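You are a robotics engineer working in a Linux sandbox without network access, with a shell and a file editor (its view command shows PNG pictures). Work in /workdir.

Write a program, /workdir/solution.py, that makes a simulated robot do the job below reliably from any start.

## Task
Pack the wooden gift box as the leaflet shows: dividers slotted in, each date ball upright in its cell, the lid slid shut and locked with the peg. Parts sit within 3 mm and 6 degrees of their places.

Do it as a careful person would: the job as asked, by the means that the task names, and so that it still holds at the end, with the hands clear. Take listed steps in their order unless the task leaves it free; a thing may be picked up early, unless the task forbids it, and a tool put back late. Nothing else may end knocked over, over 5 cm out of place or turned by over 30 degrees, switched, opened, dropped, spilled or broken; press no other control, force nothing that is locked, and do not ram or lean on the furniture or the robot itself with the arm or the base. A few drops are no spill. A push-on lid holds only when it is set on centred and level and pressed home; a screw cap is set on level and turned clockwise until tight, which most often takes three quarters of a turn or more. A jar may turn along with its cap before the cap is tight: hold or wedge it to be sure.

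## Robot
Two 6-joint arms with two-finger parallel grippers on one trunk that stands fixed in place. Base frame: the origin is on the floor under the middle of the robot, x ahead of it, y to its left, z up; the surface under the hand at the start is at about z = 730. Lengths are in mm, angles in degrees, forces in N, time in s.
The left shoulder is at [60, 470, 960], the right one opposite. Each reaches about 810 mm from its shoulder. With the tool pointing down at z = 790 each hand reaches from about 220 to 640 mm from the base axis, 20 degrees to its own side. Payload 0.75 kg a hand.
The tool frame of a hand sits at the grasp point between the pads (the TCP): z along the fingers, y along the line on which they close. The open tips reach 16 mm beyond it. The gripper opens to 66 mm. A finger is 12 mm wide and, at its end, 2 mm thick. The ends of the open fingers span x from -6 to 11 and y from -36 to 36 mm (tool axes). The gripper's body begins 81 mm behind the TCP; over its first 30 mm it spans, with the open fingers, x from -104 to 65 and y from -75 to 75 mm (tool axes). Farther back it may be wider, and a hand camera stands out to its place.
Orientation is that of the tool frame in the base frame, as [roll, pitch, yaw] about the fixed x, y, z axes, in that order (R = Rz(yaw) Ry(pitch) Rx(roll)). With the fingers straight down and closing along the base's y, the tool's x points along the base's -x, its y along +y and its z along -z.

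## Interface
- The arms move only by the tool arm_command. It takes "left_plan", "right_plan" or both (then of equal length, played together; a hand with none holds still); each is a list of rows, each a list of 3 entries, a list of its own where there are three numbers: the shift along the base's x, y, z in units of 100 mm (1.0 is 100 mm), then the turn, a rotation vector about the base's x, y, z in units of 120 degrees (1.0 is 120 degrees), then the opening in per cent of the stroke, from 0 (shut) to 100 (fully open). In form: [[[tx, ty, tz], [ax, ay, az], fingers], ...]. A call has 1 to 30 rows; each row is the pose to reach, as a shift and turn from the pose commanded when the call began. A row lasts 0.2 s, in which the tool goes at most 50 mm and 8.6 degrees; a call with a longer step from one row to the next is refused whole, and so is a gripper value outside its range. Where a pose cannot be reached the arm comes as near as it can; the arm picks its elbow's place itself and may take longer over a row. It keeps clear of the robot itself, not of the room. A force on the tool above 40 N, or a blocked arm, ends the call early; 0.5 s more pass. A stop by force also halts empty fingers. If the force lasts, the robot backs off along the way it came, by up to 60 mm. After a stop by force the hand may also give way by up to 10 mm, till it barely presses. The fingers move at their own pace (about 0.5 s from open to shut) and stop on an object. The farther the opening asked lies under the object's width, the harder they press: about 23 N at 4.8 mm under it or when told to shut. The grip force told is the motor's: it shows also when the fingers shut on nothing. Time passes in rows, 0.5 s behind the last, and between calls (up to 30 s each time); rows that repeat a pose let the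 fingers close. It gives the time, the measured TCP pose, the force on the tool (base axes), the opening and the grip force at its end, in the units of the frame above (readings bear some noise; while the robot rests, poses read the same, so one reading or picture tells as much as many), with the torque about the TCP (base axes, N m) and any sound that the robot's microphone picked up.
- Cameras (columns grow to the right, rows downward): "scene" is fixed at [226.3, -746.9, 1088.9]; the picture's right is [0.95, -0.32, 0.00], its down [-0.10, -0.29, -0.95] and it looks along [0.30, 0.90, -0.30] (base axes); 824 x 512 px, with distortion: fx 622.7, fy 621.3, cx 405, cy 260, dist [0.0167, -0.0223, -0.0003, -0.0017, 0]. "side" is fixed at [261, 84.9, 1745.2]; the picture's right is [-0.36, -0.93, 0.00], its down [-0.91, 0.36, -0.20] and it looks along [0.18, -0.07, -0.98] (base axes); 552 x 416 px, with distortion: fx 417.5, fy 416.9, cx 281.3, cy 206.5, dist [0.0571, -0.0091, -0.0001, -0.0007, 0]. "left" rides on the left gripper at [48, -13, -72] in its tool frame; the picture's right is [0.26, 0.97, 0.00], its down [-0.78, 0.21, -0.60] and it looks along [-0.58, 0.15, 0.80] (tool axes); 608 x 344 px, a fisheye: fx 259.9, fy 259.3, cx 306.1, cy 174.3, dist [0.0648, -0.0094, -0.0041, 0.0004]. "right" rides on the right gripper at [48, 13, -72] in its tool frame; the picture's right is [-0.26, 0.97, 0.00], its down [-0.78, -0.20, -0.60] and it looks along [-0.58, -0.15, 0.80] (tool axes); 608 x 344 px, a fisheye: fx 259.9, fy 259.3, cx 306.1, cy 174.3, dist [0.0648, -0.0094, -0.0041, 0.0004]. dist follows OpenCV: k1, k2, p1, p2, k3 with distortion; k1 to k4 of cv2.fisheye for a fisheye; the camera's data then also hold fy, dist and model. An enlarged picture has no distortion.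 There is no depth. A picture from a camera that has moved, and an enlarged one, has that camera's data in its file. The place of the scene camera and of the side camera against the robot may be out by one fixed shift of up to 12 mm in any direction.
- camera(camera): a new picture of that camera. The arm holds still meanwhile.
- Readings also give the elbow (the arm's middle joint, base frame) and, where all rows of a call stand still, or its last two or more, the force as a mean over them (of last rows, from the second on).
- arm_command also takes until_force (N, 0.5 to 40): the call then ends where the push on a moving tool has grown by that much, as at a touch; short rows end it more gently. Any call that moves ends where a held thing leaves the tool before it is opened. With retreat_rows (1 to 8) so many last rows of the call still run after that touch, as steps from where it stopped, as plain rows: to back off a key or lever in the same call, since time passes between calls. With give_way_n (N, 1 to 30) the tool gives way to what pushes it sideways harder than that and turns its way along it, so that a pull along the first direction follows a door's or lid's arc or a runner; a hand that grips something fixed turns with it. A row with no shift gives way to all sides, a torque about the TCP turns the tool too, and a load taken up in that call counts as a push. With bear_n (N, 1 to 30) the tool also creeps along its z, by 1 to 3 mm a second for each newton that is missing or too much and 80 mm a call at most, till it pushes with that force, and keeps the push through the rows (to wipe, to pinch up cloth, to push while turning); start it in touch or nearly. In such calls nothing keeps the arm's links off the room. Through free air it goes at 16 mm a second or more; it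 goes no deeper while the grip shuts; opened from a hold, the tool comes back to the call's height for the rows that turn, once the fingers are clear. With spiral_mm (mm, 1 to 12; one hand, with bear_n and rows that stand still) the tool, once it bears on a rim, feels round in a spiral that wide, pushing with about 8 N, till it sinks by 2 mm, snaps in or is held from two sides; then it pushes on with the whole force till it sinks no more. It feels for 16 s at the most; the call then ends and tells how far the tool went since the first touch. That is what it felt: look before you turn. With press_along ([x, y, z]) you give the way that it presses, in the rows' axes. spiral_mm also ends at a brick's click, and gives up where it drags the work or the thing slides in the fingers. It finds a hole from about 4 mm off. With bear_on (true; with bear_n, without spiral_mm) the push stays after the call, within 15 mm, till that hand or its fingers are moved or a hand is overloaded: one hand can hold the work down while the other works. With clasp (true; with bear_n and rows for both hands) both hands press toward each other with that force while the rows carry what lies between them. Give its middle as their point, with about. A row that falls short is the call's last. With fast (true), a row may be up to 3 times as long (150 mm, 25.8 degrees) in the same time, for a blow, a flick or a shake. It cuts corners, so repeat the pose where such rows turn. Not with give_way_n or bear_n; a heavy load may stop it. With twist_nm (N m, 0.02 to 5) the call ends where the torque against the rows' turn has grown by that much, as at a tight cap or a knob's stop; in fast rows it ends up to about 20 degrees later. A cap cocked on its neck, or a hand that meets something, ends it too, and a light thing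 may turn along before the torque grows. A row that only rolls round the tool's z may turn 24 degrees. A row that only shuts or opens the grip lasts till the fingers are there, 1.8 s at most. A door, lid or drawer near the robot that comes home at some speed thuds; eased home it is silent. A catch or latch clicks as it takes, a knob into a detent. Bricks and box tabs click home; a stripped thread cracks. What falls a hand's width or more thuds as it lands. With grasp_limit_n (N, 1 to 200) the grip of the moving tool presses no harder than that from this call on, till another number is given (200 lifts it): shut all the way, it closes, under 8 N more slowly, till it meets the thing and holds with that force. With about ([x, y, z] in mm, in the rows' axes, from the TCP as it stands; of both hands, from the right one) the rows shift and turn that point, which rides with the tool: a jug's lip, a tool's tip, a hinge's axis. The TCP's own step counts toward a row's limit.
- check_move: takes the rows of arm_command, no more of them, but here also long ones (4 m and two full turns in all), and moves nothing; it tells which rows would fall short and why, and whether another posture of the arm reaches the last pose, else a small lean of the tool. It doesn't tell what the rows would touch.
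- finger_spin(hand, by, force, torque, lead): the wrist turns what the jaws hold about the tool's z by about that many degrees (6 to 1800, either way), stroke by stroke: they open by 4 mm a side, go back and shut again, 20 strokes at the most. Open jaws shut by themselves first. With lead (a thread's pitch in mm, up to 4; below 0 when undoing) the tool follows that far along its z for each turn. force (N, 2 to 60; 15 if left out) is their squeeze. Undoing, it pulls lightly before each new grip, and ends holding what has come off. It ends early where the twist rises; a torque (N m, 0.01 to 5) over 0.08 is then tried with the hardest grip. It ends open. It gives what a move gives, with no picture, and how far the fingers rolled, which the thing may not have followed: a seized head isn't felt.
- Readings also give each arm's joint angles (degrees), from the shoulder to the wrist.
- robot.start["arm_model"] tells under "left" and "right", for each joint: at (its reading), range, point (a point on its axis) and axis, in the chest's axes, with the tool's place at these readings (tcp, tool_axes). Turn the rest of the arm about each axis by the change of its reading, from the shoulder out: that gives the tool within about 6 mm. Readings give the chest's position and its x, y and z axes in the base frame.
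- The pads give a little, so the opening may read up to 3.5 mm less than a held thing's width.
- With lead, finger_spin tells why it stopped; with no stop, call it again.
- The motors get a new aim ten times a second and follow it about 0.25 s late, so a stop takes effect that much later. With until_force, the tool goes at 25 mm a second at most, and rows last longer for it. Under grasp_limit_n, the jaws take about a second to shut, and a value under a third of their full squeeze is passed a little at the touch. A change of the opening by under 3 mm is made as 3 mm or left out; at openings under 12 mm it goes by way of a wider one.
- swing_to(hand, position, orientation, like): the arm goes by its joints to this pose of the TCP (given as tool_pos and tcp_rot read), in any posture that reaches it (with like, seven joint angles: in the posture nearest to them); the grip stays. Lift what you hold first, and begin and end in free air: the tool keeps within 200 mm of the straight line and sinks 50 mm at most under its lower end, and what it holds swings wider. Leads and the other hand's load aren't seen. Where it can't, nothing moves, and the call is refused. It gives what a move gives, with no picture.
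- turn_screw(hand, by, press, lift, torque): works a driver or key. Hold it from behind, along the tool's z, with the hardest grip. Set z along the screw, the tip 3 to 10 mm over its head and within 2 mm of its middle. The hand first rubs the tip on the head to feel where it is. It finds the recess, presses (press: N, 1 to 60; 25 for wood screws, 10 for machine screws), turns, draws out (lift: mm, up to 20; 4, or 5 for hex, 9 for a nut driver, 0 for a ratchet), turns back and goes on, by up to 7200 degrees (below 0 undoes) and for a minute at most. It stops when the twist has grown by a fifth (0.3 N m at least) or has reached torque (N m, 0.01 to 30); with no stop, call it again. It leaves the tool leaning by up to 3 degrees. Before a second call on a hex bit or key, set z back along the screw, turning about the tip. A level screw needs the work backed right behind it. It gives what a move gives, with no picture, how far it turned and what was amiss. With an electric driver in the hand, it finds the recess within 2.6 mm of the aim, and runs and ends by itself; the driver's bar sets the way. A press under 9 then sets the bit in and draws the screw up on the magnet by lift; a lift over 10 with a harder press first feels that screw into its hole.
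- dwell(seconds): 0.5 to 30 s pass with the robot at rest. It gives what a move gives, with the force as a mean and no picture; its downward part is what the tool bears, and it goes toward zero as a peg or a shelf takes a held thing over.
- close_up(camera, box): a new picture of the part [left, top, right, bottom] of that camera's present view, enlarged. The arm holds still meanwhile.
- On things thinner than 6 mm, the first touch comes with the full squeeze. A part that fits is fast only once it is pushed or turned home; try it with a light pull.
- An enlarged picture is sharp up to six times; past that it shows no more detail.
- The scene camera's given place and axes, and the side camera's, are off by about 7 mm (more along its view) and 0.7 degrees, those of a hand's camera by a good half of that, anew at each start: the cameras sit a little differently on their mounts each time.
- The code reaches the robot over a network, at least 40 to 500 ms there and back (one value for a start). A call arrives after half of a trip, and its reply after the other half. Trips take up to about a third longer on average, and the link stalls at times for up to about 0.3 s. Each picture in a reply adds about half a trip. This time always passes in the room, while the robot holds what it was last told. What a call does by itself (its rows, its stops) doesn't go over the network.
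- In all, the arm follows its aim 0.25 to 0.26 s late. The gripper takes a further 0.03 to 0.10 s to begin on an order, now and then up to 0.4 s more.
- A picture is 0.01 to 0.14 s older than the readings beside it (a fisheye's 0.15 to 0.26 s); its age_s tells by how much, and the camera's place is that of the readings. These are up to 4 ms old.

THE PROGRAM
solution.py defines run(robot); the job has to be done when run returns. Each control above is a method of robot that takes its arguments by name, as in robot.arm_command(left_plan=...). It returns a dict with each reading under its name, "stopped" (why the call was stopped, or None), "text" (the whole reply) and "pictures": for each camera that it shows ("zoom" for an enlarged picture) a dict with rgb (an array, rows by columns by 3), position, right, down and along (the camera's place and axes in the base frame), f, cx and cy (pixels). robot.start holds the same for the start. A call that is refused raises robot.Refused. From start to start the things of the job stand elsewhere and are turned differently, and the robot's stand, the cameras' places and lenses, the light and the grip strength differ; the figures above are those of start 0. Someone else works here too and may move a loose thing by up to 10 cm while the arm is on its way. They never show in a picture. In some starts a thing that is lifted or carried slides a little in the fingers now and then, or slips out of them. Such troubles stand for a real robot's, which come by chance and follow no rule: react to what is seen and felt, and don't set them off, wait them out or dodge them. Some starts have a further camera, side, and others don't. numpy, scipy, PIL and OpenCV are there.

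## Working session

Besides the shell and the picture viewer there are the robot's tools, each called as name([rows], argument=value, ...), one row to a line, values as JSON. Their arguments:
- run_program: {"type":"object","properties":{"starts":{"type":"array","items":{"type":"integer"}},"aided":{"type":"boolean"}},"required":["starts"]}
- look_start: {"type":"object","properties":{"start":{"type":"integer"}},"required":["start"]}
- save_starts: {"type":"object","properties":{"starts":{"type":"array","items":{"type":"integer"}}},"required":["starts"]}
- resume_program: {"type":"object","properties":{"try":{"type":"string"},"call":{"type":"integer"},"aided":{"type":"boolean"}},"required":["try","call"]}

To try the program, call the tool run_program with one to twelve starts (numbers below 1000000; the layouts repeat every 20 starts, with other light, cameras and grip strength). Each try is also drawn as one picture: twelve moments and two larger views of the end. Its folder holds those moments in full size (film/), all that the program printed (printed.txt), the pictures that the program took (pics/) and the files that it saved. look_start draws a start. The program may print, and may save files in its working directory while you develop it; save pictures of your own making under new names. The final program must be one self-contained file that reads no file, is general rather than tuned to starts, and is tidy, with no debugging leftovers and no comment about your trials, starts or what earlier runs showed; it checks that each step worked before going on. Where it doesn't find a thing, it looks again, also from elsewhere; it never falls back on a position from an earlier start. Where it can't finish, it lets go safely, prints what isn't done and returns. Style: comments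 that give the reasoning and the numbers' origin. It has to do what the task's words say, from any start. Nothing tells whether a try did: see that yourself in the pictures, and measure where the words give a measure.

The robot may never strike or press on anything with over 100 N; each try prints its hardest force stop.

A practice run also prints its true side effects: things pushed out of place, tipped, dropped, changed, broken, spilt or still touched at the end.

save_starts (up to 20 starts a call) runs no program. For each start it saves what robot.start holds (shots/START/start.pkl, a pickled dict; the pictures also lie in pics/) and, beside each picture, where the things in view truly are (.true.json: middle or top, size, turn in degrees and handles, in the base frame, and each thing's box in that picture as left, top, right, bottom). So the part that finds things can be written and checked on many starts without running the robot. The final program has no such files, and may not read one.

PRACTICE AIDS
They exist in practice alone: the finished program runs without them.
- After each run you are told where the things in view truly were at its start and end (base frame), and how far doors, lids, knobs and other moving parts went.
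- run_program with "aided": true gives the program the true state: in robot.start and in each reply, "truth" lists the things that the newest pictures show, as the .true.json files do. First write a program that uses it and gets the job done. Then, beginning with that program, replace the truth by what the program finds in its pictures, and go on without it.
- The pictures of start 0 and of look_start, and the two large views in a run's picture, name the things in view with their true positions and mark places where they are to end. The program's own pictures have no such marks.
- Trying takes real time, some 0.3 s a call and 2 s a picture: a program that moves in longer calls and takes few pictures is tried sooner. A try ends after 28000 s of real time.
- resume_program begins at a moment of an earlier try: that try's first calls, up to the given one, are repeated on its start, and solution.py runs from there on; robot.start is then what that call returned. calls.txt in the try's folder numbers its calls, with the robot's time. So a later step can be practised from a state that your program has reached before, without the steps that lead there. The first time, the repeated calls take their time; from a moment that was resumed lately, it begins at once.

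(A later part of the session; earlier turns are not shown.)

```bash
cd /workdir && cat src/c_shapes.py src/d_arm.py
```

```text
# ---------------------------------------------------------------- the things

# The box's frame lies on the table under the middle of the inside: x toward the far wall, y toward
# the low wall that the lid comes in over. Sizes are measured in hand camera pictures.
INSIDE_X, INSIDE_Y = 82.0, 91.0
FLOOR_Z, LINER_Z, SILL_Z, RIM_Z = 6.0, 30.0, 46.0, 55.0
SLOT_X, SLOT_Y = 26.5, 29.5


def box_blocks():
    """The empty box as it looks: its rounded edges show about 0.7 mm lower than the faces lie."""
    x, y, liner, slot = 81.7, 90.8, 3.6, 1.9
    blocks = [((-91, 91), (-99.9, 105.1), (0, 5), WALNUT),
              ((liner - x, x - liner), (liner - y, y - liner), (5, 5.9), FELT),
              ((-91, 91), (-99.9, -y), (0, 54.2), WALNUT),
              ((-91, 91), (y, 105.1), (0, 45.3), WALNUT)]
    for s in (-1, 1):
        blocks += [((s * x, s * 91), (-99.9, 89.5), (0, 54.2), WALNUT),
                   ((s * 86, s * 91), (89.5, 105.1), (0, 49.2), WALNUT)]
        for span in ((-x, -SLOT_X - slot), (slot - SLOT_X, SLOT_X - slot), (SLOT_X + slot, x)):
            blocks.append((span, (s * (y - liner), s * y), (5.9, 29.3), BIRCH))
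        for span in ((-y, -SLOT_Y - slot), (slot - SLOT_Y, SLOT_Y - slot), (SLOT_Y + slot, y)):
            blocks.append(((s * (x - liner), s * x), span, (5.9, 29.3), BIRCH))
    return blocks


def pale_tops(blocks):
    """Pale skins for the tops of liners and dividers: the clearest lines in a packed box."""
    return [(xs, ys, (min(max(zs), 29.6), min(max(zs), 29.6) + 0.05), PALE) for xs, ys, zs, material in blocks
            if material == BIRCH and max(zs) > LINER_Z - 1]


class FingerOutline:
    """The three straight edges of each finger's outline as its own camera sees them (tool frame).

    The numbers come from fitting these edges in pictures at several openings.
    """

    def __init__(self, opening):
        lines = [((9.1, 1.3, 16), (15.2, 15.3, -15), 24), ((9.1, 0.1, 16), (-0.8, 0.1, 16), 10),
                 ((-0.8, 0.1, 16), (-7.8, 2.0, -4), 24)]
        points, along, inside = [], [], []
        for side, (start, end, count) in itertools.product((-1, 1), lines):
            start, end, middle = (np.array([start, end, (4, 3, 0)]) + (0, opening / 2, 0)) * (1, side, 1)
            points += list(start + np.outer(np.linspace(0.1, 0.92, count), end - start))
            along += [unit(end - start)] * count
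            inside += [middle] * count
        self.points, self.along, self.inside = np.array(points), np.array(along), np.array(inside)

    def edges(self, view, pose, others=()):
        pixels = view.pixels(put(pose, self.points))
        ahead = view.pixels(put(pose, self.points + 0.1 * self.along))
        normals = unit(ahead - pixels)[:, ::-1] * (1, -1)
        outward = pixels - view.pixels(put(pose, self.inside))
        normals *= np.sign((normals * outward).sum(1))[:, None]
        step = COLOURS[TABLE] - np.log([53.0, 53.0, 54.0])  # wood against the fingers' grey
        return self.points, pixels, normals, np.tile(step, (len(pixels), 1))


def hand_shape(opening):
    """The fingers as stacks of blocks, a little too large: what they may hide (tool frame)."""
    blocks = []
    for side in (-1, 1):
        for low, high in zip((11, 5, -2, -10, -20, -30, -45), (17, 11, 5, -2, -10, -20, -30)):
            back = 16 - low
            blocks.append(((-2 - 0.35 * back, 10.5 + 0.2 * back + 9 * (low < -30)),
                           (side * (opening / 2 - 1), side * (opening / 2 + min(2 + 0.45 * back, 24))),
                           (low, high), ANY))
        blocks.append(((-25, 30), (side * (opening / 2 - 1), side * (opening / 2 + 24)), (-81, -36), ANY))
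    return Shape("hand", blocks)


# A divider's frame lies in the middle of its lower edge, x along it.
DIVIDER_HEIGHT = 24.0


def divider_blocks(long):
    """A 3 mm board with two 4 mm notches: from the top in a long one, from below in a short one."""
    half, notch, solid = (90.5, SLOT_Y, (0, 12)) if long else (81.5, SLOT_X, (12, 24))
    spans = (-half, -notch - 2), (2 - notch, notch - 2), (notch + 2, half)
    return ([(span, (-1.5, 1.5), (0, 24), BIRCH) for span in spans]
            + [((x - 2, x + 2), (-1.5, 1.5), solid, BIRCH) for x in (-notch, notch)])


def divider_shape(long, spacing=1.5):
    return Shape("long divider" if long else "short divider", divider_blocks(long), WALNUT, spacing)


# A ball's frame lies under the middle of its paper cup, a peg's at its tip.
BALL_MIDDLE, BALL_RADIUS, CUP_RIM = 17.5, 15.5, 15.0
PEG_NECK, PEG_TOP = 26.0, 40.0


NAMES = {COCONUT: "coconut ball", PISTACHIO: "pistachio ball", COCOA: "cocoa ball"}


class Ball(Round):
    """A date ball in its paper cup."""

    def __init__(self, flavour):
        dome = [(BALL_MIDDLE + BALL_RADIUS * np.sin(a), BALL_RADIUS * np.cos(a))
                for a in np.radians(np.arange(-30, 90, 6))]
        super().__init__(NAMES[flavour], [[(0, 11.5), (CUP_RIM, 17.2)], dome], flavour, least=0.33)

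    def cast(self, eye, rays):
        """It hides what a sphere of 18.5 mm round its middle would."""
        middle = np.array([0, 0, 15.5]) - eye
        nearest = rays @ middle
        inside = 18.5 ** 2 - middle @ middle + nearest ** 2
        hit = (inside > 0) & (nearest > 0)
        return np.where(hit, ANY, self.ground), np.where(hit, nearest - np.sqrt(np.abs(inside)), 1e5)


def peg_shape(sunk):
    """The brass peg, standing that deep in a hole."""
    head = [(PEG_NECK, 4), (PEG_NECK + 2, 7), (PEG_TOP - 2, 7), (PEG_TOP, 5)]
    return Round("peg", [head, [(sunk, 2.4), (PEG_NECK, 2.4)]][:1 + (sunk < PEG_NECK)], BRASS)


# The lid's frame is the box's, when the lid is shut.
PANE_TOP, BAR_TOP, BAR_Y, NOSE_Y = 49.0, 60.0, 98.0, -94.0
HOLE = shift(-53.3, BAR_Y, BAR_TOP)


def lid_blocks(bar=ANY):
    """What shows of the lid: the gold line round its window, and the bar that is its handle."""
    blocks = [((-81, 81), (91, 105), (SILL_Z, BAR_TOP), bar)]
    for s in (-1, 1):
        blocks += [((s * 74.75, s * 77.25), (-76, 76), (PANE_TOP, PANE_TOP + 0.05), GOLD),
                   ((-71, 71), (s * 79.25, s * 81.75), (PANE_TOP, PANE_TOP + 0.05), GOLD)]
    return blocks


LID = Shape("lid", lid_blocks(), WALNUT, least=0.4, fewest=50)


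# ---------------------------------------------------------------- the arms

DOWN = turn(y=180)  # the tool with its fingers straight down, closing along y
STROKE = 66.0
JOINTS = [0, 1, 3, 4, 5, 6]  # the third of the seven readings belongs to no joint


def aim(x, y, z, yaw=0.0, tilt=0.0, roll=0.0):
    """A tool pose: the camera looks along yaw, and tilt swings the fingertips that way."""
    return shift(x, y, z) @ turn(z=yaw) @ turn(y=-tilt) @ turn(x=roll) @ DOWN


class Chain:
    """An arm's kinematics, from the model that the robot gives."""

    def __init__(self, start, side):
        model = start["arm_model"][side]
        chest = shift(*start["chest position"])
        self.rest = np.array(model["at"])[JOINTS]
        self.range = np.array(model["range"])[JOINTS]
        self.points = put(chest, model["point"])[JOINTS]
        self.axes = unit(np.array(model["axis"])[JOINTS])
        self.tool = chest @ shift(*model["tcp"])
        self.tool[:3, :3] = Rotation.from_matrix(np.array(model["tool_axes"]).T).as_matrix()

    def forward(self, angles):
        """The tool's pose and its Jacobian (mm and degrees for each degree of a joint)."""
        pose, axes, points = np.eye(4), [], []
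        for axis, point, angle in zip(self.axes, self.points, angles - self.rest):
            axes.append(pose[:3, :3] @ axis)
            points.append(put(pose, point))
            pose = pose @ shift(*point) @ turn(*(axis * angle)) @ shift(*-point)
        pose = pose @ self.tool
        return pose, np.c_[np.radians(np.cross(axes, pose[:3, 3] - np.array(points))), axes].T

    def inverse(self, goal, angles):
        """Joint angles for the pose, from a guess; None where the arm is too short."""
        angles = np.array(angles, float)
        for _ in range(40):
            pose, jacobian = self.forward(angles)
            error = gap(goal, pose)
            if np.abs(error).max() < 1e-3:
                return angles
            change = np.linalg.solve(jacobian.T @ jacobian + 1e-4 * np.eye(6), jacobian.T @ error)
            angles += change * min(1, 12 / np.abs(change).max())
        return None


class Arm:
    """One arm, steered joint by joint.

    Two faults of the joints are made up for. Their readings are off by some degrees: offset, found
    from pictures of the box. And each stops short of its command by a lag that depends on the way
    it came: bias and play, learnt from every free move.
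    """

    def __init__(self, robot, side):
        self.robot, self.side = robot, side
        self.sign = 1 if side == "left" else -1
        self.chain = Chain(robot.start, side)
        self.offset = np.zeros(6)
        self.play = np.array([0.11, 0.8, 0.35, 0.2, 0.15, 0.15])  # half the dead band, degrees
        self.bias = np.array([0, -1.1, -0.45, 0, 0, 0])  # its middle: shoulder and elbow sag
        self.asked = STROKE  # the opening that goes with every row
        self.load = self.held = self.source = None  # what it holds, its pose in the hand, whence
        self.read(robot.start)
        self.command = self.pose
        self.whole = View(robot.start["pictures"][side])
        self.eye = inv(self.pose) @ self.whole.pose

    @property
    def pose(self):
        return self.chain.forward(self.angles + self.offset)[0]

    def read(self, reply):
        self.reply = reply
        told = shift(*reply[self.side + "_tool_pos"])
        told[:3, :3] = Rotation.from_euler("xyz", reply[self.side + "_tcp_rot"], degrees=True).as_matrix()
        # The pose is told more finely than the joint angles are.
        coarse = np.array(reply[self.side + "_joint angles"])[JOINTS]
        fine = self.chain.inverse(told, coarse)
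        self.angles = coarse if fine is None else fine
        self.opening = reply[self.side + "_opening"]

    def solve(self, goal, guess=None):
        """Joint readings that put the tool at goal; None if that leaves no room for the lag."""
        guess = self.angles if guess is None else guess
        angles = self.chain.inverse(goal, guess + self.offset)
        if angles is None:
            return None
        angles = angles - self.offset
        low, high = self.chain.range.T
        # A nearly straight elbow (under 15 degrees) answers small moves with large swings.
        return angles if (angles > low + 3).all() and (angles < high - 2).all() and angles[2] > 15 else None

    def reaches(self, goal):
        """Whether the arm gets there with 12 mm to spare, both farther out and nearer in."""
        spare = 12 * unit(goal[:3, 3] - self.chain.points[1])
        # The wrist, 200 mm behind the tool, never gets 600 mm from the shoulder: a quick first test.
        return (norm(put(goal, (0, 0, -200)) - self.chain.points[1]) < 600
                and all(self.solve(shift(*by) @ goal) is not None for by in (spare, -spare)))

    def swing(self, goal):
        """Go to a pose given outright; after that the commanded pose is known exactly."""
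        reply = self.robot.swing_to(
            hand=self.side, position=goal[:3, 3].tolist(), like=self.reply[self.side + "_joint angles"],
            orientation=Rotation.from_matrix(goal[:3, :3]).as_euler("xyz", degrees=True).tolist())
        self.command = goal
        self.read(reply)

    def send(self, poses, **options):
        """Command the poses, one a row."""
        for first in range(0, len(poses), 30):
            batch = poses[first:first + 30]
            gaps = [gap(pose, self.command) for pose in batch]
            rows = [[(g[:3] / 100).tolist(), (g[3:] / 120).tolist(), 100 * self.asked / STROKE]
                    for g in gaps]
            self.read(self.robot.arm_command(**{self.side + "_plan": rows}, **options))
            self.command = batch[-1]
            why = self.reply["stopped"]
            if why:
                # Good enough to get clear by; the next swing makes the command known again.
                self.command = self.chain.forward(self.angles + self.bias)[0]
                raise Trouble(f"the {self.side} arm was stopped: {why}")

    def follow(self, path, free=True):
        """Run through rows of joint angles, each joint's command led by its lag."""
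        rows, lead, last = [], np.zeros(6), self.angles
        for angles in path:
            # Moves under a quarter of an encoder step (0.09 degrees) aren't worth setting off.
            moving = np.abs(angles - last) > 0.02
            lead = np.where(moving, np.sign(angles - last), lead)
            last = np.where(moving, angles, last)
            rows.append(angles + self.bias + lead * self.play)
        # Once the arm has caught up, the command goes back to mid-band, where it doesn't creep.
        before, pulled = self.angles, rows[-1]
        rows += [pulled, pulled, path[-1] + self.bias]
        self.send([self.chain.forward(row)[0] for row in rows])
        if free:
            # A joint that ran shows its lag; one that stuck only shows that its lag is larger.
            miss = pulled - self.angles - self.bias - lead * self.play
            ran = lead * (self.angles - before) > 0.1
            miss = np.clip(miss * (ran | (miss * lead > 0)) * np.abs(lead), -0.6, 0.6)
            self.bias += 0.45 * miss
            self.play = np.clip(self.play + 0.15 * miss * lead, 0.08, 1.5)

    def move(self, *goals, pace=30.0, free=True):
        """Go along straight lines through the goals, pace mm or 5 degrees a row at most."""
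        path, pose = [self.angles], self.pose
        for goal in goals:
            six = gap(goal, pose)
            count = int(max(1, np.ceil(norm(six[:3]) / pace), np.ceil(norm(six[3:]) / 5)))
            for k in range(1, count + 1):
                path.append(self.solve(moved(pose, six * k / count), path[-1]))
                if path[-1] is None:
                    raise Trouble(f"the {self.side} arm doesn't reach {goal[:3, 3].round()}")
            pose = goal
        self.follow(path[1:], free)

    def settle(self, goal, within=0.5, height=1.0, tries=5):
        """Trim the pose till it is that near to goal, sideways and in height.

        Shoulder and elbow move in jerks of about 1 mm. While the height is right they stay put
        and the wrist trims the place, at the cost of a few tenths of a degree of lean.
        """
        for _ in range(tries):
            pose, jacobian = self.chain.forward(self.angles + self.offset)
            error = gap(goal, pose)
            if norm(error[:2]) < within and abs(error[2]) < height and abs(error[5]) < 0.5 * within:
                return
            weights = np.array([1, 1, 0.3, 0.5, 0.5, 2])
            joints = [0, 3, 4, 5]
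            trim = np.zeros(6)
            trim[joints] = np.linalg.lstsq(jacobian[:, joints] * weights[:, None], error * weights, None)[0]
            left = error - jacobian @ trim
            if abs(left[2]) < height and norm(left[3:]) < 0.8:
                self.follow([self.angles + trim])
            else:
                self.move(goal)

    def grip(self, opening, **options):
        self.asked = opening
        self.send([self.command] * 3, **options)

    def release(self, opening):
        self.load = None
        self.grip(opening)

    def carry(self, *goals, **options):
        """Move so that the load, not the tool, goes through the goals."""
        self.move(*(goal @ inv(self.held) for goal in goals), **options)

    def rise(self, by):
        self.move(shift(z=by) @ self.pose, pace=15)

    def look(self, at=None, size=344):
        """A picture from the hand camera, or size pixels square of it round a point, enlarged."""
        camera = self.pose @ self.eye
        if at is None:
            view = View(self.robot.camera(camera=self.side)["pictures"][self.side])
        else:
            corner = np.clip(self.whole.pixels(put(inv(camera), at)) - size / 2, 0,
                             (self.whole.width - size, self.whole.height - size)).astype(int)
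            part = corner.tolist() + (corner + size).tolist()
            view = View(self.robot.close_up(camera=self.side, box=part)["pictures"]["zoom"])
        view.pose = camera
        view.hands = [(hand_shape(self.opening), self.pose)]
        return view

    def calibrate_eye(self):
        """Find the camera's true place on the hand from the outline of the open fingers."""
        view = self.look(put(self.pose, (0, 0, 12)), 240)  # the part that holds both tips
        view.blind[:] = 0
        fit = view.fit(FingerOutline(self.opening), self.pose, [3, 3, 4, 0.3, 0.3, 0.3])
        if fit.share > 0.65:
            self.eye = inv(fit.pose) @ view.pose
        return fit.share > 0.65


def calibrate_joints(arms, sightings, place):
    """Set the joint offsets under which all sightings show one thing standing level on the table.

    A sighting holds the arm, its joint readings, and the fitted pose in the tool's frame with its
    standard errors. place is a guess of the thing's pose; the better one is returned.
    """
    def misfit(values):
        thing = place @ shift(*values[:2]) @ turn(z=values[2])
        offsets = values[3:].reshape(-1, 6)
        # The offsets are known to turn the tool by some degrees yet shift it only by some mm.
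        rows = [(offsets / [1.5, 1, 1, 4, 4, 4]).ravel()]
        for arm, angles, seen, spread in sightings:
            tool = arm.chain.forward(angles + offsets[arms.index(arm)])[0]
            rows.append(gap(tool @ seen, thing) / (spread + [0.7, 0.7, 0.7, 0.2, 0.2, 0.2]))
            rows.append(gap(tool, arm.chain.forward(angles)[0])[:3] / 30)
        return np.concatenate(rows)

    first = np.concatenate([np.zeros(3)] + [arm.offset for arm in arms])
    values = least_squares(misfit, first, loss="soft_l1", ftol=1e-3).x
    for arm, offset in zip(arms, values[3:].reshape(-1, 6)):
        arm.offset = offset
    return place @ shift(*values[:2]) @ turn(z=values[2])
```

```bash
cd /workdir && cat src/e_find.py src/z_run.py dev/rec.py dev/mk.sh dev/rs.sh dev/v.py dev/lib.py
```

```text
# ---------------------------------------------------------------- finding things

TABLE_Z = 730.0
TRAY_Z = 740.0  # top of the tray and of the board


def blobs(mask, least):
    """(area, centre pixel) of the patches of a mask, the largest first."""
    _, _, stats, centres = cv2.connectedComponentsWithStats(mask.astype(np.uint8))
    found = [(area, centre) for area, centre in zip(stats[1:, 4], centres[1:]) if area >= least]
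    return sorted(found, key=lambda blob: -blob[0])


def find_box(view, shape, shut=False):
    """Look for the box anywhere in a view: by its felt, the one broad yellow patch, or by its lid."""
    if shut:
        return view.fit(shape, find_lid(view, (470, 30), TABLE_Z + PANE_TOP).pose, [2, 2, 2, 0.5, 0.5, 1])
    colour, usable, places = view.map(TABLE_Z + 15, (470, 30), 260, 2.0)
    red, green, blue = np.moveaxis(np.log(colour), -1, 0)
    yellow = 2 * green - red - blue
    # Felt lies about 0.6 above any of the woods in this measure, whatever the camera's tint.
    felt = usable & (yellow > np.median(yellow[usable]) + 0.3)
    felt = cv2.morphologyEx(felt.astype(np.uint8), cv2.MORPH_OPEN, np.ones((3, 3), np.uint8))
    felt = cv2.morphologyEx(felt, cv2.MORPH_CLOSE, np.ones((13, 13), np.uint8))
    best = Fit(np.eye(4))
    for _, (col, row) in blobs(felt, 800)[:2]:
        x, y, _ = places[int(row), int(col)]
        for angle in (0, -12, 12, -24, 24):
            fit = view.fit(shape, shift(x, y, TABLE_Z) @ turn(z=angle), [12, 12, 10, 3.5, 3.5, 5])
            if fit.count * fit.share > best.count * best.share:
                best = fit
            if best.share > 0.78 and best.count > 250:
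                return best
    return best


def divider_kind(view, pose):
    """Where along pose's x a divider has its middle, and whether it is long, from its top edge."""
    ticks = np.arange(-140.0, 141)
    lines = np.stack(np.meshgrid(ticks, [0, -12, 12], [DIVIDER_HEIGHT - 0.5]), -1)[:, :, 0]
    pixels = view.pixels(put(inv(view.pose) @ pose, lines))
    top, one, other = np.log(view.sample(view.colour, pixels)[..., 1])
    # Birch is about 0.8 above walnut in this measure.
    pale = (np.clip(top - np.minimum(one, other), 0, 0.7) - 0.35) * view.usable(pixels[0])
    off = np.abs(ticks[95:-95, None] - ticks)
    scores = np.array([(off < 81.5) @ pale, ((off < 90.5) & (abs(off - SLOT_Y) > 2)) @ pale])
    long, index = np.unravel_index(scores.argmax(), scores.shape)
    return ticks[95 + index], bool(long)


def find_dividers(view, middle):
    """Fits (with whether it is a long one) of the dividers that stand near middle."""
    colour, usable, places = view.map(TRAY_Z + DIVIDER_HEIGHT - 3, middle, 170)
    green = cv2.GaussianBlur(np.log(colour[..., 1]), (0, 0), 1.0)
    size = len(green)
    scores = []
    for angle in range(-30, 31, 2):
        # Turned so that a divider runs along a row, it is a pale ridge about 160 mm long.
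        spin = cv2.getRotationMatrix2D((size // 2, size // 2), -angle, 1)
        turned = cv2.warpAffine(green, spin, (size, size))
        valid = cv2.warpAffine(usable.astype(np.float32), spin, (size, size))
        ridge = turned - np.maximum(np.roll(turned, 10, 0), np.roll(turned, -10, 0))
        score = cv2.blur(np.clip(ridge, -0.1, 0.4) * valid, (171, 1))
        scores.append(cv2.warpAffine(score, spin, (size, size), flags=cv2.WARP_INVERSE_MAP))
    scores = np.array(scores)
    shapes = {long: divider_shape(long, 2.0) for long in (True, False)}
    found = []
    while len(found) < 4 and scores.max() > 0.12:
        index, row, col = np.unravel_index(scores.argmax(), scores.shape)
        guess = shift(*places[row, col, :2], TRAY_Z) @ turn(z=90 + 2 * index - 30)
        guess = view.fit(shapes[False], guess, [0.1, 3, 1, 1, 0.3, 1.5]).pose
        along, long = divider_kind(view, guess)
        fit = view.fit(shapes[long], guess @ shift(along), [2, 1, 2, 1, 0.5, 0.5], enough=0.85)
        if fit.share > 0.6 and fit.count > 60:
            found.append((fit, long))
        local = np.abs(put(inv(guess), places))
        scores[:, (local[..., 0] < 170) & (local[..., 1] < 14)] = 0
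    return found


def find_round(view, shape, height, radius, middle, half, others=()):
    """Fits of the round things of one kind that stand near middle, the best first.

    On the level plane through them they show as spots that differ from all their sides alike.
    """
    colour, usable, places = view.map(TRAY_Z + height, middle, half, 1.5)
    colour = cv2.GaussianBlur(np.log(colour), (0, 0), radius / 6)
    step = COLOURS[shape.own] - COLOURS[BIRCH]
    misfits = []
    for angle in np.radians(np.arange(0, 360, 30)):
        by = np.rint(1.1 * radius * np.array([np.cos(angle), np.sin(angle)])).astype(int)
        error = colour - np.roll(colour, by, (0, 1)) - step
        misfits.append(np.minimum((error @ SCATTER * error).sum(2) / (step @ SCATTER @ step), 1))
    misfit = cv2.GaussianBlur(np.where(usable, np.mean(misfits, 0), 1), (0, 0), radius / 5)
    fits = []
    for _ in range(5):
        row, col = np.unravel_index(misfit.argmin(), misfit.shape)
        if misfit[row, col] > 0.6:
            break
        guess = shift(*places[row, col, :2], TRAY_Z)
        fit = view.fit(shape, guess, [4, 4, 1, 0.1, 0.1, 0.1], others, enough=0.6)
        if fit.share > 0.5 and fit.count > 20:
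            fits.append(fit)
        misfit[norm(places - places[row, col], axis=2) < 2 * radius] = 1
    return fits


def find_lid(view, middle, height):
    """Look for the lid near middle, from its gold line: a thin, bright, yellow rectangle."""
    colour, usable, places = view.map(height, middle, 240, 1.5)
    red, green, blue = np.moveaxis(np.log(colour), -1, 0)
    line = cv2.morphologyEx(2 * green - blue, cv2.MORPH_TOPHAT, np.ones((7, 7), np.uint8))
    line = cv2.GaussianBlur(np.clip(line * usable, 0, 1), (0, 0), 1.5)
    tries = []
    for angle in range(-42, 43, 3):
        corners = put(turn(z=angle), [(-76, -81, 0), (76, -81, 0), (76, 81, 0), (-76, 81, 0)])
        frame = cv2.polylines(np.zeros((161, 161), np.float32),
                              [np.rint(80 + corners[:, 1::-1] / 1.5).astype(np.int32)], True, 1)
        score = cv2.filter2D(line, -1, frame, borderType=cv2.BORDER_CONSTANT)
        x, y, _ = places[np.unravel_index(score.argmax(), score.shape)]
        tries.append((score.max(), x, y, angle))
    _, x, y, angle = max(tries)
    return view.fit(LID, shift(x, y, height - PANE_TOP) @ turn(z=angle), [5, 5, 4, 1, 1, 2])


def run(robot):
    packer = Packer(robot)
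    steps = packer.steps()
    while steps and packer.persist(*steps[0]):
        steps.pop(0)
    if steps:
        print("Not done:", ", ".join(what for what, _ in steps))
        try:
            packer.let_go()
        except (Trouble, robot.Refused) as trouble:
            print(f"Trouble with letting go: {trouble}.")


# ======== development harness
import pickle,base64,traceback,hashlib,sys,zlib,time as _time
np.set_printoptions(precision=1,suppress=True,linewidth=200)
REC=[]; CALLS=[0]; LOG=open('log.txt','w'); CLOCK=[0]; SHAPES={}
def log(*a): print(CALLS[0],*a,file=LOG); LOG.flush()
class Counted:
    def __init__(s,r): s.r=r; s.start=r.start; s.Refused=r.Refused
    def __getattr__(s,n):
        f=getattr(s.r,n)
        def g(**k):
            CALLS[0]+=1; r=f(**k); CLOCK[0]=r.get('clock',CLOCK[0])
            if r.get('stopped'): log('STOP',n,r['stopped'])
            t=r.get('text','')
            for l in t.split('\n'):
                if 'sound' in l.lower() or 'heard' in l.lower(): log('SOUND',l[:200])
            if 'truth' in r and r['truth']: TRUTH[:]=r['truth']
            return r
        return g
TRUTH=[]
def caller():
    f=sys._getframe(2); out=[]
    while f and len(out)<2:
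        if f.f_code.co_name not in('locate','see_box','see_load','<listcomp>','<genexpr>','run','persist','exp'): out.append(f.f_code.co_name)
        f=f.f_back
    return '<'.join(out)
def pack(sh): return SHAPES.setdefault(id(sh),(sh,(type(sh).__name__,sh.__dict__)))[1]
_fit=View.fit
def fit_(self,shape,prior,doubt,others=(),enough=0.75):
    f=_fit(self,shape,prior,doubt,others,enough); c=caller(); name=getattr(shape,'name','fingers')
    if not hasattr(self,'md5'): self.md5=hashlib.md5(np.ascontiguousarray(self.rgb)).hexdigest()
    REC.append(dict(call=CALLS[0],md5=self.md5,pose=self.pose,shape=pack(shape),prior=prior,doubt=doubt,fit=f.pose,share=f.share,count=f.count,others=[(pack(s),p) for s,p in others],hands=[(pack(s),p) for s,p in self.hands],by=c))
    log(f'#{len(REC)-1}',c,name.replace(' ','_'),'%.2f'%f.share,f.count,gap(inv(prior)@f.pose,np.eye(4)),'@',f.pose[:3,3]); return f
View.fit=fit_
_grip=Arm.grip
def grip_(self,opening,**k): _grip(self,opening,**k); log('grip',self.side,round(opening,1),'->',self.opening,self.reply[self.side+'_grasp_force'])
Arm.grip=grip_
_follow=Arm.follow
def follow_(self,path,free=True):
    want=self.chain.forward(path[-1]+self.offset)[0]; was=self.pose
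    _follow(self,path,free); log('  move',self.side[0],caller(),want[:3,3],'by %.1f'%norm(gap(want,was)[:3]),'miss',gap(self.pose,want)[:3],'F',np.array(self.reply[self.side+'_contact_force']))
Arm.follow=follow_
def small(v):
    return dict(rgb=np.zeros((v.height,v.width,3),np.uint8),f=v.focal[0],fy=v.focal[1],cx=v.centre[0]+.5*v.fisheye,cy=v.centre[1]+.5*v.fisheye,dist=v.dist,model='fisheye' if v.fisheye else '',position=v.pose[:3,3],right=v.pose[:3,0],down=v.pose[:3,1],along=v.pose[:3,2])
def save(job,index):
    st={k:v for k,v in job.__dict__.items() if k not in('left','right','arms','robot','box_shape','balls')}
    st['balls']={k:(s.own,p) for k,(s,p) in job.balls.items()}
    for A in job.arms:
        d={k:v for k,v in A.__dict__.items() if k not in('robot','chain','whole','reply')}; d['chain']=A.chain.__dict__; d['whole']=small(A.whole); d['reply']={k:v for k,v in A.reply.items() if k not in('pictures','text','truth')}; st[A.side]=d
    st['calls']=CALLS[0]; st['index']=index
    STATES[index]=(CALLS[0],base64.b64encode(zlib.compress(pickle.dumps(st))).decode())
STATES={}
def restore(robot,txt):
    st=pickle.loads(zlib.decompress(base64.b64decode(txt))); job=Packer.__new__(Packer); CALLS[0]=st.pop('calls'); index=st.pop('index')
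    for side in ('left','right'):
        d=st.pop(side); A=Arm.__new__(Arm); A.__dict__.update(d); A.robot=robot; A.chain=Chain.__new__(Chain); A.chain.__dict__.update(d['chain']); A.whole=View(d['whole']); setattr(job,side,A)
    job.__dict__.update(st); job.robot=robot; job.arms=(job.left,job.right); job.build([]); job.balls={k:(Ball(o),p) for k,(o,p) in job.balls.items()}
    return job,index
_print=print
def print(*a,**k):
    if 'file' not in k: log('PRINT',*a)
    _print(*a,**k)
def run(robot):
    robot=Counted(robot); job,index=restore(robot,STATE) if 'STATE' in globals() else (Packer(robot),0)
    try:
        if 'exp' in globals(): return exp(robot,job)
        steps=job.steps()
        for k in range(index,min(len(steps),globals().get('UNTIL',99))):
            if not any(a.load for a in job.arms): save(job,k)
            log('STEP',k,steps[k][0],'t=%d'%CLOCK[0])
            if not job.persist(*steps[k]):
                print('Not done from',k,steps[k][0]); job.let_go(); break
            if k==0: log('CAL',job.left.offset,job.right.offset)
            if steps[k][0].endswith('ball') or 'balls' in steps[k][0]: log('BALLS',{c:(p[:2,3]-(53*c[0],59*c[1])).round(1).tolist() for c,(s,p) in job.balls.items()})
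        else:
            if not any(a.load for a in job.arms): save(job,k+1)
    except Exception: traceback.print_exc(limit=-3,file=sys.stdout)
    finally: pickle.dump(dict(fits=REC,states=STATES),open('out.pkl','wb'))
#!/bin/bash
# mk.sh [extra.py] -> solution.py = library + harness (+ extra)
cat /workdir/src/[a-y]_*.py /workdir/dev/rec.py "$@" > /workdir/solution.py
#!/bin/bash
# rs.sh run step [extra.py] -> solution.py resuming before that step
(cat /workdir/src/[a-y]_*.py /workdir/dev/rec.py; python3 -c "
import pickle,sys
c,t=pickle.load(open('/workdir/runs/$1/out.pkl','rb'))['states'][$2]; print('STATE=%r'%t); print('resume at call',c,file=sys.stderr)"; shift 2; [ -n "$1" ] && cat "$@") > /workdir/solution.py
from lib import *
w=int(sys.argv[1]); ims=[]
for n in sys.argv[3:]:
    if 'start' in n: R=Run(n); tag=n; continue
    v=R[int(n)]; im=show(v,w=w); cv2.putText(im,tag[9:]+'#'+n+' %.2f'%v.share,(4,14),0,.5,(255,255,255)); ims.append(im)
mont(ims,int(sys.argv[2]),'/workdir/pics/m.png'); print('drawn')
import glob,pickle,sys,time,json,os,hashlib
sys.path.insert(0,'/workdir/dev')
for f in sorted(glob.glob('/workdir/src/[a-y]_*.py')): exec(compile(open(f).read(),f,'exec'))
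from mont import mont
np.set_printoptions(precision=2,suppress=True,linewidth=200)
def pic(path):
    d=json.load(open(path.replace('.png','.json'))); d['rgb']=cv2.imread(path)[:,:,::-1].copy(); return View(d)
def unpack(p):
    cls=globals()[p[0]]; s=cls.__new__(cls); s.__dict__.update(p[1]); return s
class Run:
    def __init__(s,name):
        s.dir=glob.glob(f'/workdir/runs/{name}*')[0]; s.fits=pickle.load(open(s.dir+'/out.pkl','rb'))['fits']
        idx=s.dir+'/index.json'
        if not os.path.exists(idx): json.dump({hashlib.md5(np.ascontiguousarray(cv2.imread(f)[:,:,::-1])).hexdigest():f for f in glob.glob(s.dir+'/pics/*.png')},open(idx,'w'))
        s.index=json.load(open(idx))
    def __getitem__(s,k):
        d=s.fits[k]; v=pic(s.index[d['md5']]); v.pose=d['pose']; v.hands=[(unpack(a),p) for a,p in d['hands']]
        v.shape=unpack(d['shape']); v.others=[(unpack(a),p) for a,p in d['others']]; v.prior=d['prior']; v.fitted=d['fit']; v.doubt=d['doubt']; v.by=d['by']; v.share=d['share']; v.call=d['call']
        return v
def show(v,items=None,w=400,gain=1.2,crop=None):
    im=np.clip(v.rgb*gain,0,255).astype(np.uint8); x0=y0=0
    if crop: x0,y0,x1,y1=[int(c*n) for c,n in zip(crop,(v.width,v.height)*2)]; im=im[y0:y1,x0:x1]
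    scale=w/im.shape[1]; im=np.ascontiguousarray(cv2.resize(im,None,fx=scale,fy=scale,interpolation=cv2.INTER_CUBIC if scale>1 else cv2.INTER_AREA))
    b=inv(v.pose); oth=[(s,b@p) for s,p in getattr(v,'others',[])+v.hands]
    for shape,T in ([(v.shape,v.fitted)] if items is None else items):
        P,px,n,st=shape.edges(v,b@T,oth)
        if not len(P): continue
        off,found=edge_offsets(v,px,n,st,2)
        for u,ok in zip((px-[x0,y0]+.5)*scale-.5,found&(abs(off)<1)):
            if 0<=u[0]<im.shape[1]-1 and 0<=u[1]<im.shape[0]-1: im[int(round(u[1])),int(round(u[0]))]=(0,255,255) if ok else (255,0,255)
    return im
def fitw(im,w): return cv2.resize(im,(w,int(im.shape[0]*w/im.shape[1])),interpolation=cv2.INTER_AREA)
```

```bash
cd /workdir && sed -n 1,290p src/f_job.py
```

```text
# ---------------------------------------------------------------- the job

# The leaflet's view from above, as (row from near to far, column from right to left).
CELLS = {COCONUT: [(1, 1), (0, 0), (-1, -1)], PISTACHIO: [(-1, 1), (0, -1), (1, 0)],
         COCOA: [(1, -1), (-1, 0), (0, 1)]}
WORK = shift(378, 28, TABLE_Z)
PARK = {"left": aim(420, 350, 920, -90), "right": aim(440, -260, 900, 10)}


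def bearing(arm, pose):
    """The heading from an arm's shoulder to a pose."""
    x, y, _ = pose[:3, 3] - arm.chain.points[1]
    return np.degrees(np.arctan2(y, x))


def ball_grip(yaw, tilt, roll):
    """The tool's pose in a ball's frame: the pads' last few mm take the cup by its rim."""
    return aim(0, 0, CUP_RIM, yaw, tilt, roll) @ shift(-4, 0, -12)


class Packer:
    def __init__(self, robot):
        self.robot = robot
        self.arms = self.left, self.right = Arm(robot, "left"), Arm(robot, "right")
        self.box = self.home = None
        self.blocks = []
        self.build(box_blocks())
        self.balls = {}  # cell: (shape, pose in the box)
        self.shut = False

    # -------- shared means

    def build(self, blocks):
        """Add to the box's model what has become a part of it."""
        self.blocks = self.blocks + blocks
        self.box_shape = Shape("box", self.blocks, fewest=45)

    def around(self):
        """The box and the balls in it: what may stand before or behind another thing."""
        return [(self.box_shape, self.box)] + [(shape, self.box @ at) for shape, at in self.balls.values()]

    def see_box(self, view, doubt=2.0, others=()):
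        """Bring the box's pose up to date, as this camera in this posture sees it."""
        self.box = view.locate(self.box_shape, upright(self.box), [doubt, doubt, 1.5, 0.5, 0.5, 0.6 * doubt],
                               self.around()[1:] + list(others), wider=[3, 3, 2, 1, 1, 2])

    def see_load(self, arm, view, doubt, others=()):
        """The pose of what an arm holds, which may have slid in the fingers."""
        pose = view.locate(arm.load, arm.pose @ arm.held, doubt, others)
        if np.abs(gap(inv(arm.held) @ inv(arm.pose) @ pose, np.eye(4)) / doubt).max() > 2:
            arm.held = inv(arm.pose) @ pose
        return pose

    def search(self, arm, what, spots, find):
        """Look from one spot after another till find gives something."""
        arm.asked = STROKE
        for spot in spots:
            arm.move(spot)
            found = find()
            if found is not None:
                return found
        raise Trouble(f"no {what} is to be seen")

    def take(self, arm, shape, place, grip, doubt, opening, widths, squeeze=200):
        """Come down on a thing seen at place, looking again on the way, and grip it.

        grip is the tool's pose in the thing's frame, widths the openings that a good grip reads.
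        """
        arm.asked = max(opening, 52)
        arm.move(shift(z=45) @ place @ grip)
        place = arm.look(put(place @ grip, (0, 0, 12))).locate(shape, place, doubt)
        arm.asked = opening
        arm.move(place @ grip, pace=12)
        arm.settle(place @ grip, 0.8, 1)
        now = arm.look(put(arm.pose, (10, 0, 12))).locate(shape, place, 0.4 * np.array(doubt))
        if norm(gap(now @ grip, arm.pose)[:3]) > 4:
            raise Trouble(f"the {shape.name} doesn't stand between the fingers")
        arm.grip(0, grasp_limit_n=squeeze)
        if not widths[0] < arm.opening < widths[1]:
            arm.grip(opening)
            raise Trouble(f"the fingers didn't get the {shape.name}")
        arm.load, arm.held, arm.source = shape, inv(arm.pose) @ now, now

    # -------- the box

    def calibrate(self):
        """Find the box, and with it the faults of cameras and joints, from seven sides."""
        left, right = self.arms
        left.swing(aim(440, 110, 950, 0, -10))
        right.swing(aim(420, -300, 900))
        for arm in self.arms:
            if not arm.calibrate_eye():
                arm.rise(-40)
                arm.calibrate_eye()
        sightings = []

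        def sight(arm, fit):
            if fit.share < 0.7:
                raise Trouble("the box isn't seen well")
            sightings.append((arm, arm.angles, inv(arm.pose) @ fit.pose, fit.spread))
            self.box = calibrate_joints(self.arms, sightings, self.box)

        fit = find_box(left.look(), self.box_shape)
        self.box = upright(fit.pose, TABLE_Z)
        sight(left, fit)
        for pose in (aim(-110, 60, 170, -25), aim(-70, 30, 130, -90, 15), aim(-20, 150, 150, -80)):
            left.move(shift(*self.box[:3, 3]) @ pose)
            sight(left, left.look().fit(self.box_shape, self.box, [6, 6, 3, 1, 1, 2]))
        left.move(PARK["left"])
        right.move(shift(*self.box[:3, 3]) @ aim(-110, -130, 170, 45, 10))
        sight(right, find_box(right.look(), self.box_shape))
        for pose in (aim(-130, -50, 130, 10, 25), aim(-30, -140, 130, 90, 20)):
            right.move(shift(*self.box[:3, 3]) @ pose)
            sight(right, right.look().fit(self.box_shape, self.box, [6, 6, 3, 1, 1, 2]))
        right.move(PARK["right"])
        self.home = self.box

    def free_arm(self):
        return self.right if self.left.load else self.left

    def find_box_again(self):
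        arm = self.free_arm()

        def find():
            view = arm.look()
            fit = view.fit(self.box_shape, self.box, [5, 5, 3, 0.5, 0.5, 3], self.around()[1:])
            if fit.share < 0.65:
                fit = find_box(view, self.box_shape, self.shut)
            return fit.pose if fit.share > 0.55 and fit.count > 150 else None

        spots = [aim(x, 28 + arm.sign * y, 910, arm.sign * yaw) for x, y, yaw in
                 ((400, 110, -90), (480, 130, -90), (380, 60, -30))]
        self.box = self.search(arm, "box", filter(arm.reaches, spots), find)

    def drag_box(self, goal):
        """Slide the box over the table, held by the rim of its near wall."""
        arm = self.free_arm()
        tips = PANE_TOP + 1.5 if self.shut else 39
        grips = [aim(-86.5, 0, tips, -90 * arm.sign, tilt) @ shift(-4, 0, -16) for tilt in range(5, 36, 5)]
        grips = [grip for grip in grips if arm.reaches(self.box @ grip) and arm.reaches(goal @ grip)]
        if not grips:
            raise Trouble("the box is out of reach")
        grip = grips[0]
        arm.asked = 26
        arm.move(self.box @ shift(z=45) @ grip)
        self.see_box(arm.look(), 4)
        arm.move(self.box @ grip, pace=12)
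        arm.settle(self.box @ grip, 1.5, 1)
        arm.grip(0, grasp_limit_n=200)
        if not 3 < arm.opening < 11:
            arm.grip(26)
            raise Trouble("the fingers didn't get the box's wall")
        # The arm trails its command by some mm under the drag.
        beyond = shift(*(5 * unit(goal[:3, 3] - self.box[:3, 3]))) @ goal
        arm.move(beyond @ inv(upright(self.box, TABLE_Z)) @ arm.pose, pace=8, free=False)
        self.box = goal
        arm.grip(26)
        arm.rise(60)
        arm.asked = STROKE
        arm.move(goal @ aim(0, 130 * arm.sign, 160, -90 * arm.sign))
        self.see_box(arm.look(), 5)

    def fetch_box(self):
        for _ in range(3):
            error = gap(self.box, WORK)
            if abs(error[0]) < 16 and abs(error[1]) < 11 and abs(error[5]) < 5:
                return
            self.drag_box(WORK)
        raise Trouble("the box doesn't come to where both arms reach it")

    def return_box(self):
        self.right.move(PARK["right"])
        self.find_box_again()
        if norm(gap(self.box, self.home)[:2]) > 25:
            self.drag_box(self.home)
        self.left.move(PARK["left"])

    # -------- dividers

    def take_divider(self, long):
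        arm, middle = self.left, (390, 300, TRAY_Z + 20)

        def find():
            found = [fit.pose for fit, kind in find_dividers(arm.look(middle), middle) if kind == long]
            # The farthest first: no other then stands between it and the camera's side of the hand.
            return max(found, key=lambda pose: pose[0, 3], default=None)

        shape = divider_shape(long)
        spots = aim(385, 330, 910, -90, -10), aim(420, 310, 930, -90, -10), aim(350, 350, 930, -80, -5)
        place = upright(self.search(arm, shape.name, spots, find), TRAY_Z)
        self.take(arm, shape, place, shift(-3, 0, 26) @ turn(x=180), [3, 3, 2, 0.5, 0.5, 1], 22, (0.8, 5))
        arm.rise(50)
        view = arm.look(put(arm.pose, (30, 0, 10)), 160)
        arm.held = inv(arm.pose) @ view.locate(shape, arm.pose @ arm.held, [2, 1, 1, 1, 1, 1])
        arm.rise(20)

    def add_divider(self, long, side):
        arm = self.left
        slot = (shift(side * SLOT_X, 0, FLOOR_Z) @ turn(z=90) if long
                else shift(0, side * SLOT_Y, FLOOR_Z) @ turn(z=180))
        if not arm.load:
            self.take_divider(long)
        shape = arm.load

        def measure(doubt):
            view = arm.look(put(arm.pose, (20, -8, 16)))
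            self.see_box(view, doubt, [(shape, arm.pose @ arm.held)])
            return self.see_load(arm, view, [1.5, 0.3, 0.5, 0.2, 0.4, 0.2], self.around())

        def goal(height, yaw=0):
            return self.box @ slot @ shift(z=height) @ turn(z=yaw)

        arm.carry(goal(60, 15))
        arm.held = inv(arm.pose) @ measure(3)
        arm.carry(goal(28, 15), pace=10)
        arm.settle(goal(26.5, 15) @ inv(arm.held), 0.6, 1.2)
        for _ in range(3):
            now = measure(1.5)
            if abs(gap(inv(goal(0)) @ now, np.eye(4))[0]) < 0.5:
                break
            arm.settle(goal(26.5, 15) @ inv(now) @ arm.pose, 0.3, 1.5, 2)
        arm.move(shift(*now[:3, 3]) @ turn(*rotvec(goal(0))) @ inv(now) @ arm.pose, free=False)
        for _ in range(4):
            for _ in range(6):
                now = measure(1.5)
                error = gap(inv(goal(26)) @ now, np.eye(4))
                if abs(error[1]) + 1.5 * abs(error[5]) < 0.65 and abs(error[2]) < 1.8:
                    break
                arm.settle(goal(26) @ inv(now) @ arm.pose, 0.15, 1.8, 1)
            arm.grip(12)
            arm.grip(0)
            if arm.opening < 0.8:
                break
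            arm.rise(2)
        else:
            raise Trouble("the divider doesn't drop into its slots")
        arm.release(12)
        arm.rise(40)
        arm.asked = STROKE
        arm.move(self.box @ aim(-60, 70, 130, -45))
        view = arm.look(put(self.box, (0, 0, 20)), 260)
        self.see_box(view, 2, [(shape, goal(0))])
        seat = inv(goal(0)) @ view.locate(shape, goal(0), [0.5, 0.5, 6, 1, 2, 0.3], self.around())
        if np.abs(put(seat, [(-85, 0, 0), (85, 0, 0)])[:, 2]).max() > 3:
            raise Trouble("the divider isn't home")
        # Like the liners, it looks a little lower than it is.
        self.build([(*put(slot, np.array(block[:3]).T).round(3).clip(max=(99, 99, 29.6)).T, BIRCH)
                    for block in divider_blocks(long)])

    def finish_dividers(self):
        self.left.move(PARK["left"])
        self.build(pale_tops(self.blocks))

    # -------- balls

    def plan_ball(self, arm, cell, ball=None):
        """The tool's yaw, tilt and roll that leave the fingers most room in a cell."""
        backs = np.arange(0, 46, 1.5)
        fingers = np.array([(x, side * (18.8 + 0.45 * b), 16 - b) for b in backs for side in (-1, 1)
                            for x in (-0.8 - 0.42 * b, 9.1 + 0.22 * b)])

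        def room(angles):
            points = put(shift(z=3) @ ball_grip(*angles), fingers)
            x, y, z = put(cell, points).T
            aside = np.c_[25 - abs(points[:, 0]), 28 - abs(points[:, 1]),
                          INSIDE_X - abs(x), INSIDE_Y + y, INSIDE_Y - y]
            above = z[:, None] - [LINER_Z, LINER_Z, RIM_Z, RIM_Z, SILL_Z]
            clear = np.hypot(aside.clip(0), above.clip(0)) + np.maximum(aside, above).clip(None, 0)
            return clear.min() - 0.05 * abs(angles[2]) - 0.005 * abs(angles[0] + 20 * arm.sign)

        options = itertools.product(-arm.sign * np.arange(-40, 100, 10), range(-10, 31, 5), (-5, 0, 5))
        for angles in sorted(options, key=room, reverse=True)[:150]:
            if arm.reaches(self.box @ cell @ ball_grip(*angles)) and (
                    ball is None or arm.reaches(ball @ ball_grip(bearing(arm, ball), *angles[1:]))):
                return angles
        raise Trouble("a ball or its cell is out of reach")

    def take_ball(self, flavour, cell):
        arm, shape = self.right, Ball(flavour)

        def find():
            found = find_round(arm.look(), shape, 18, 16.5, (500, -220), 220, self.around())
            found = [fit.pose for fit in found if np.abs(put(inv(self.box), fit.pose[:3, 3])[:2]).max() > 105]
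            return min(found, key=lambda pose: norm(pose[:3, 3] - arm.chain.points[1]), default=None)

        spots = aim(490, -215, 890, 0, 5), aim(450, -160, 890, 10), aim(430, -310, 890, 20), aim(540, -260, 890, 20, 10)
        place = self.search(arm, shape.name, spots, find)
        yaw, tilt, roll = self.plan_ball(arm, cell, place)
```

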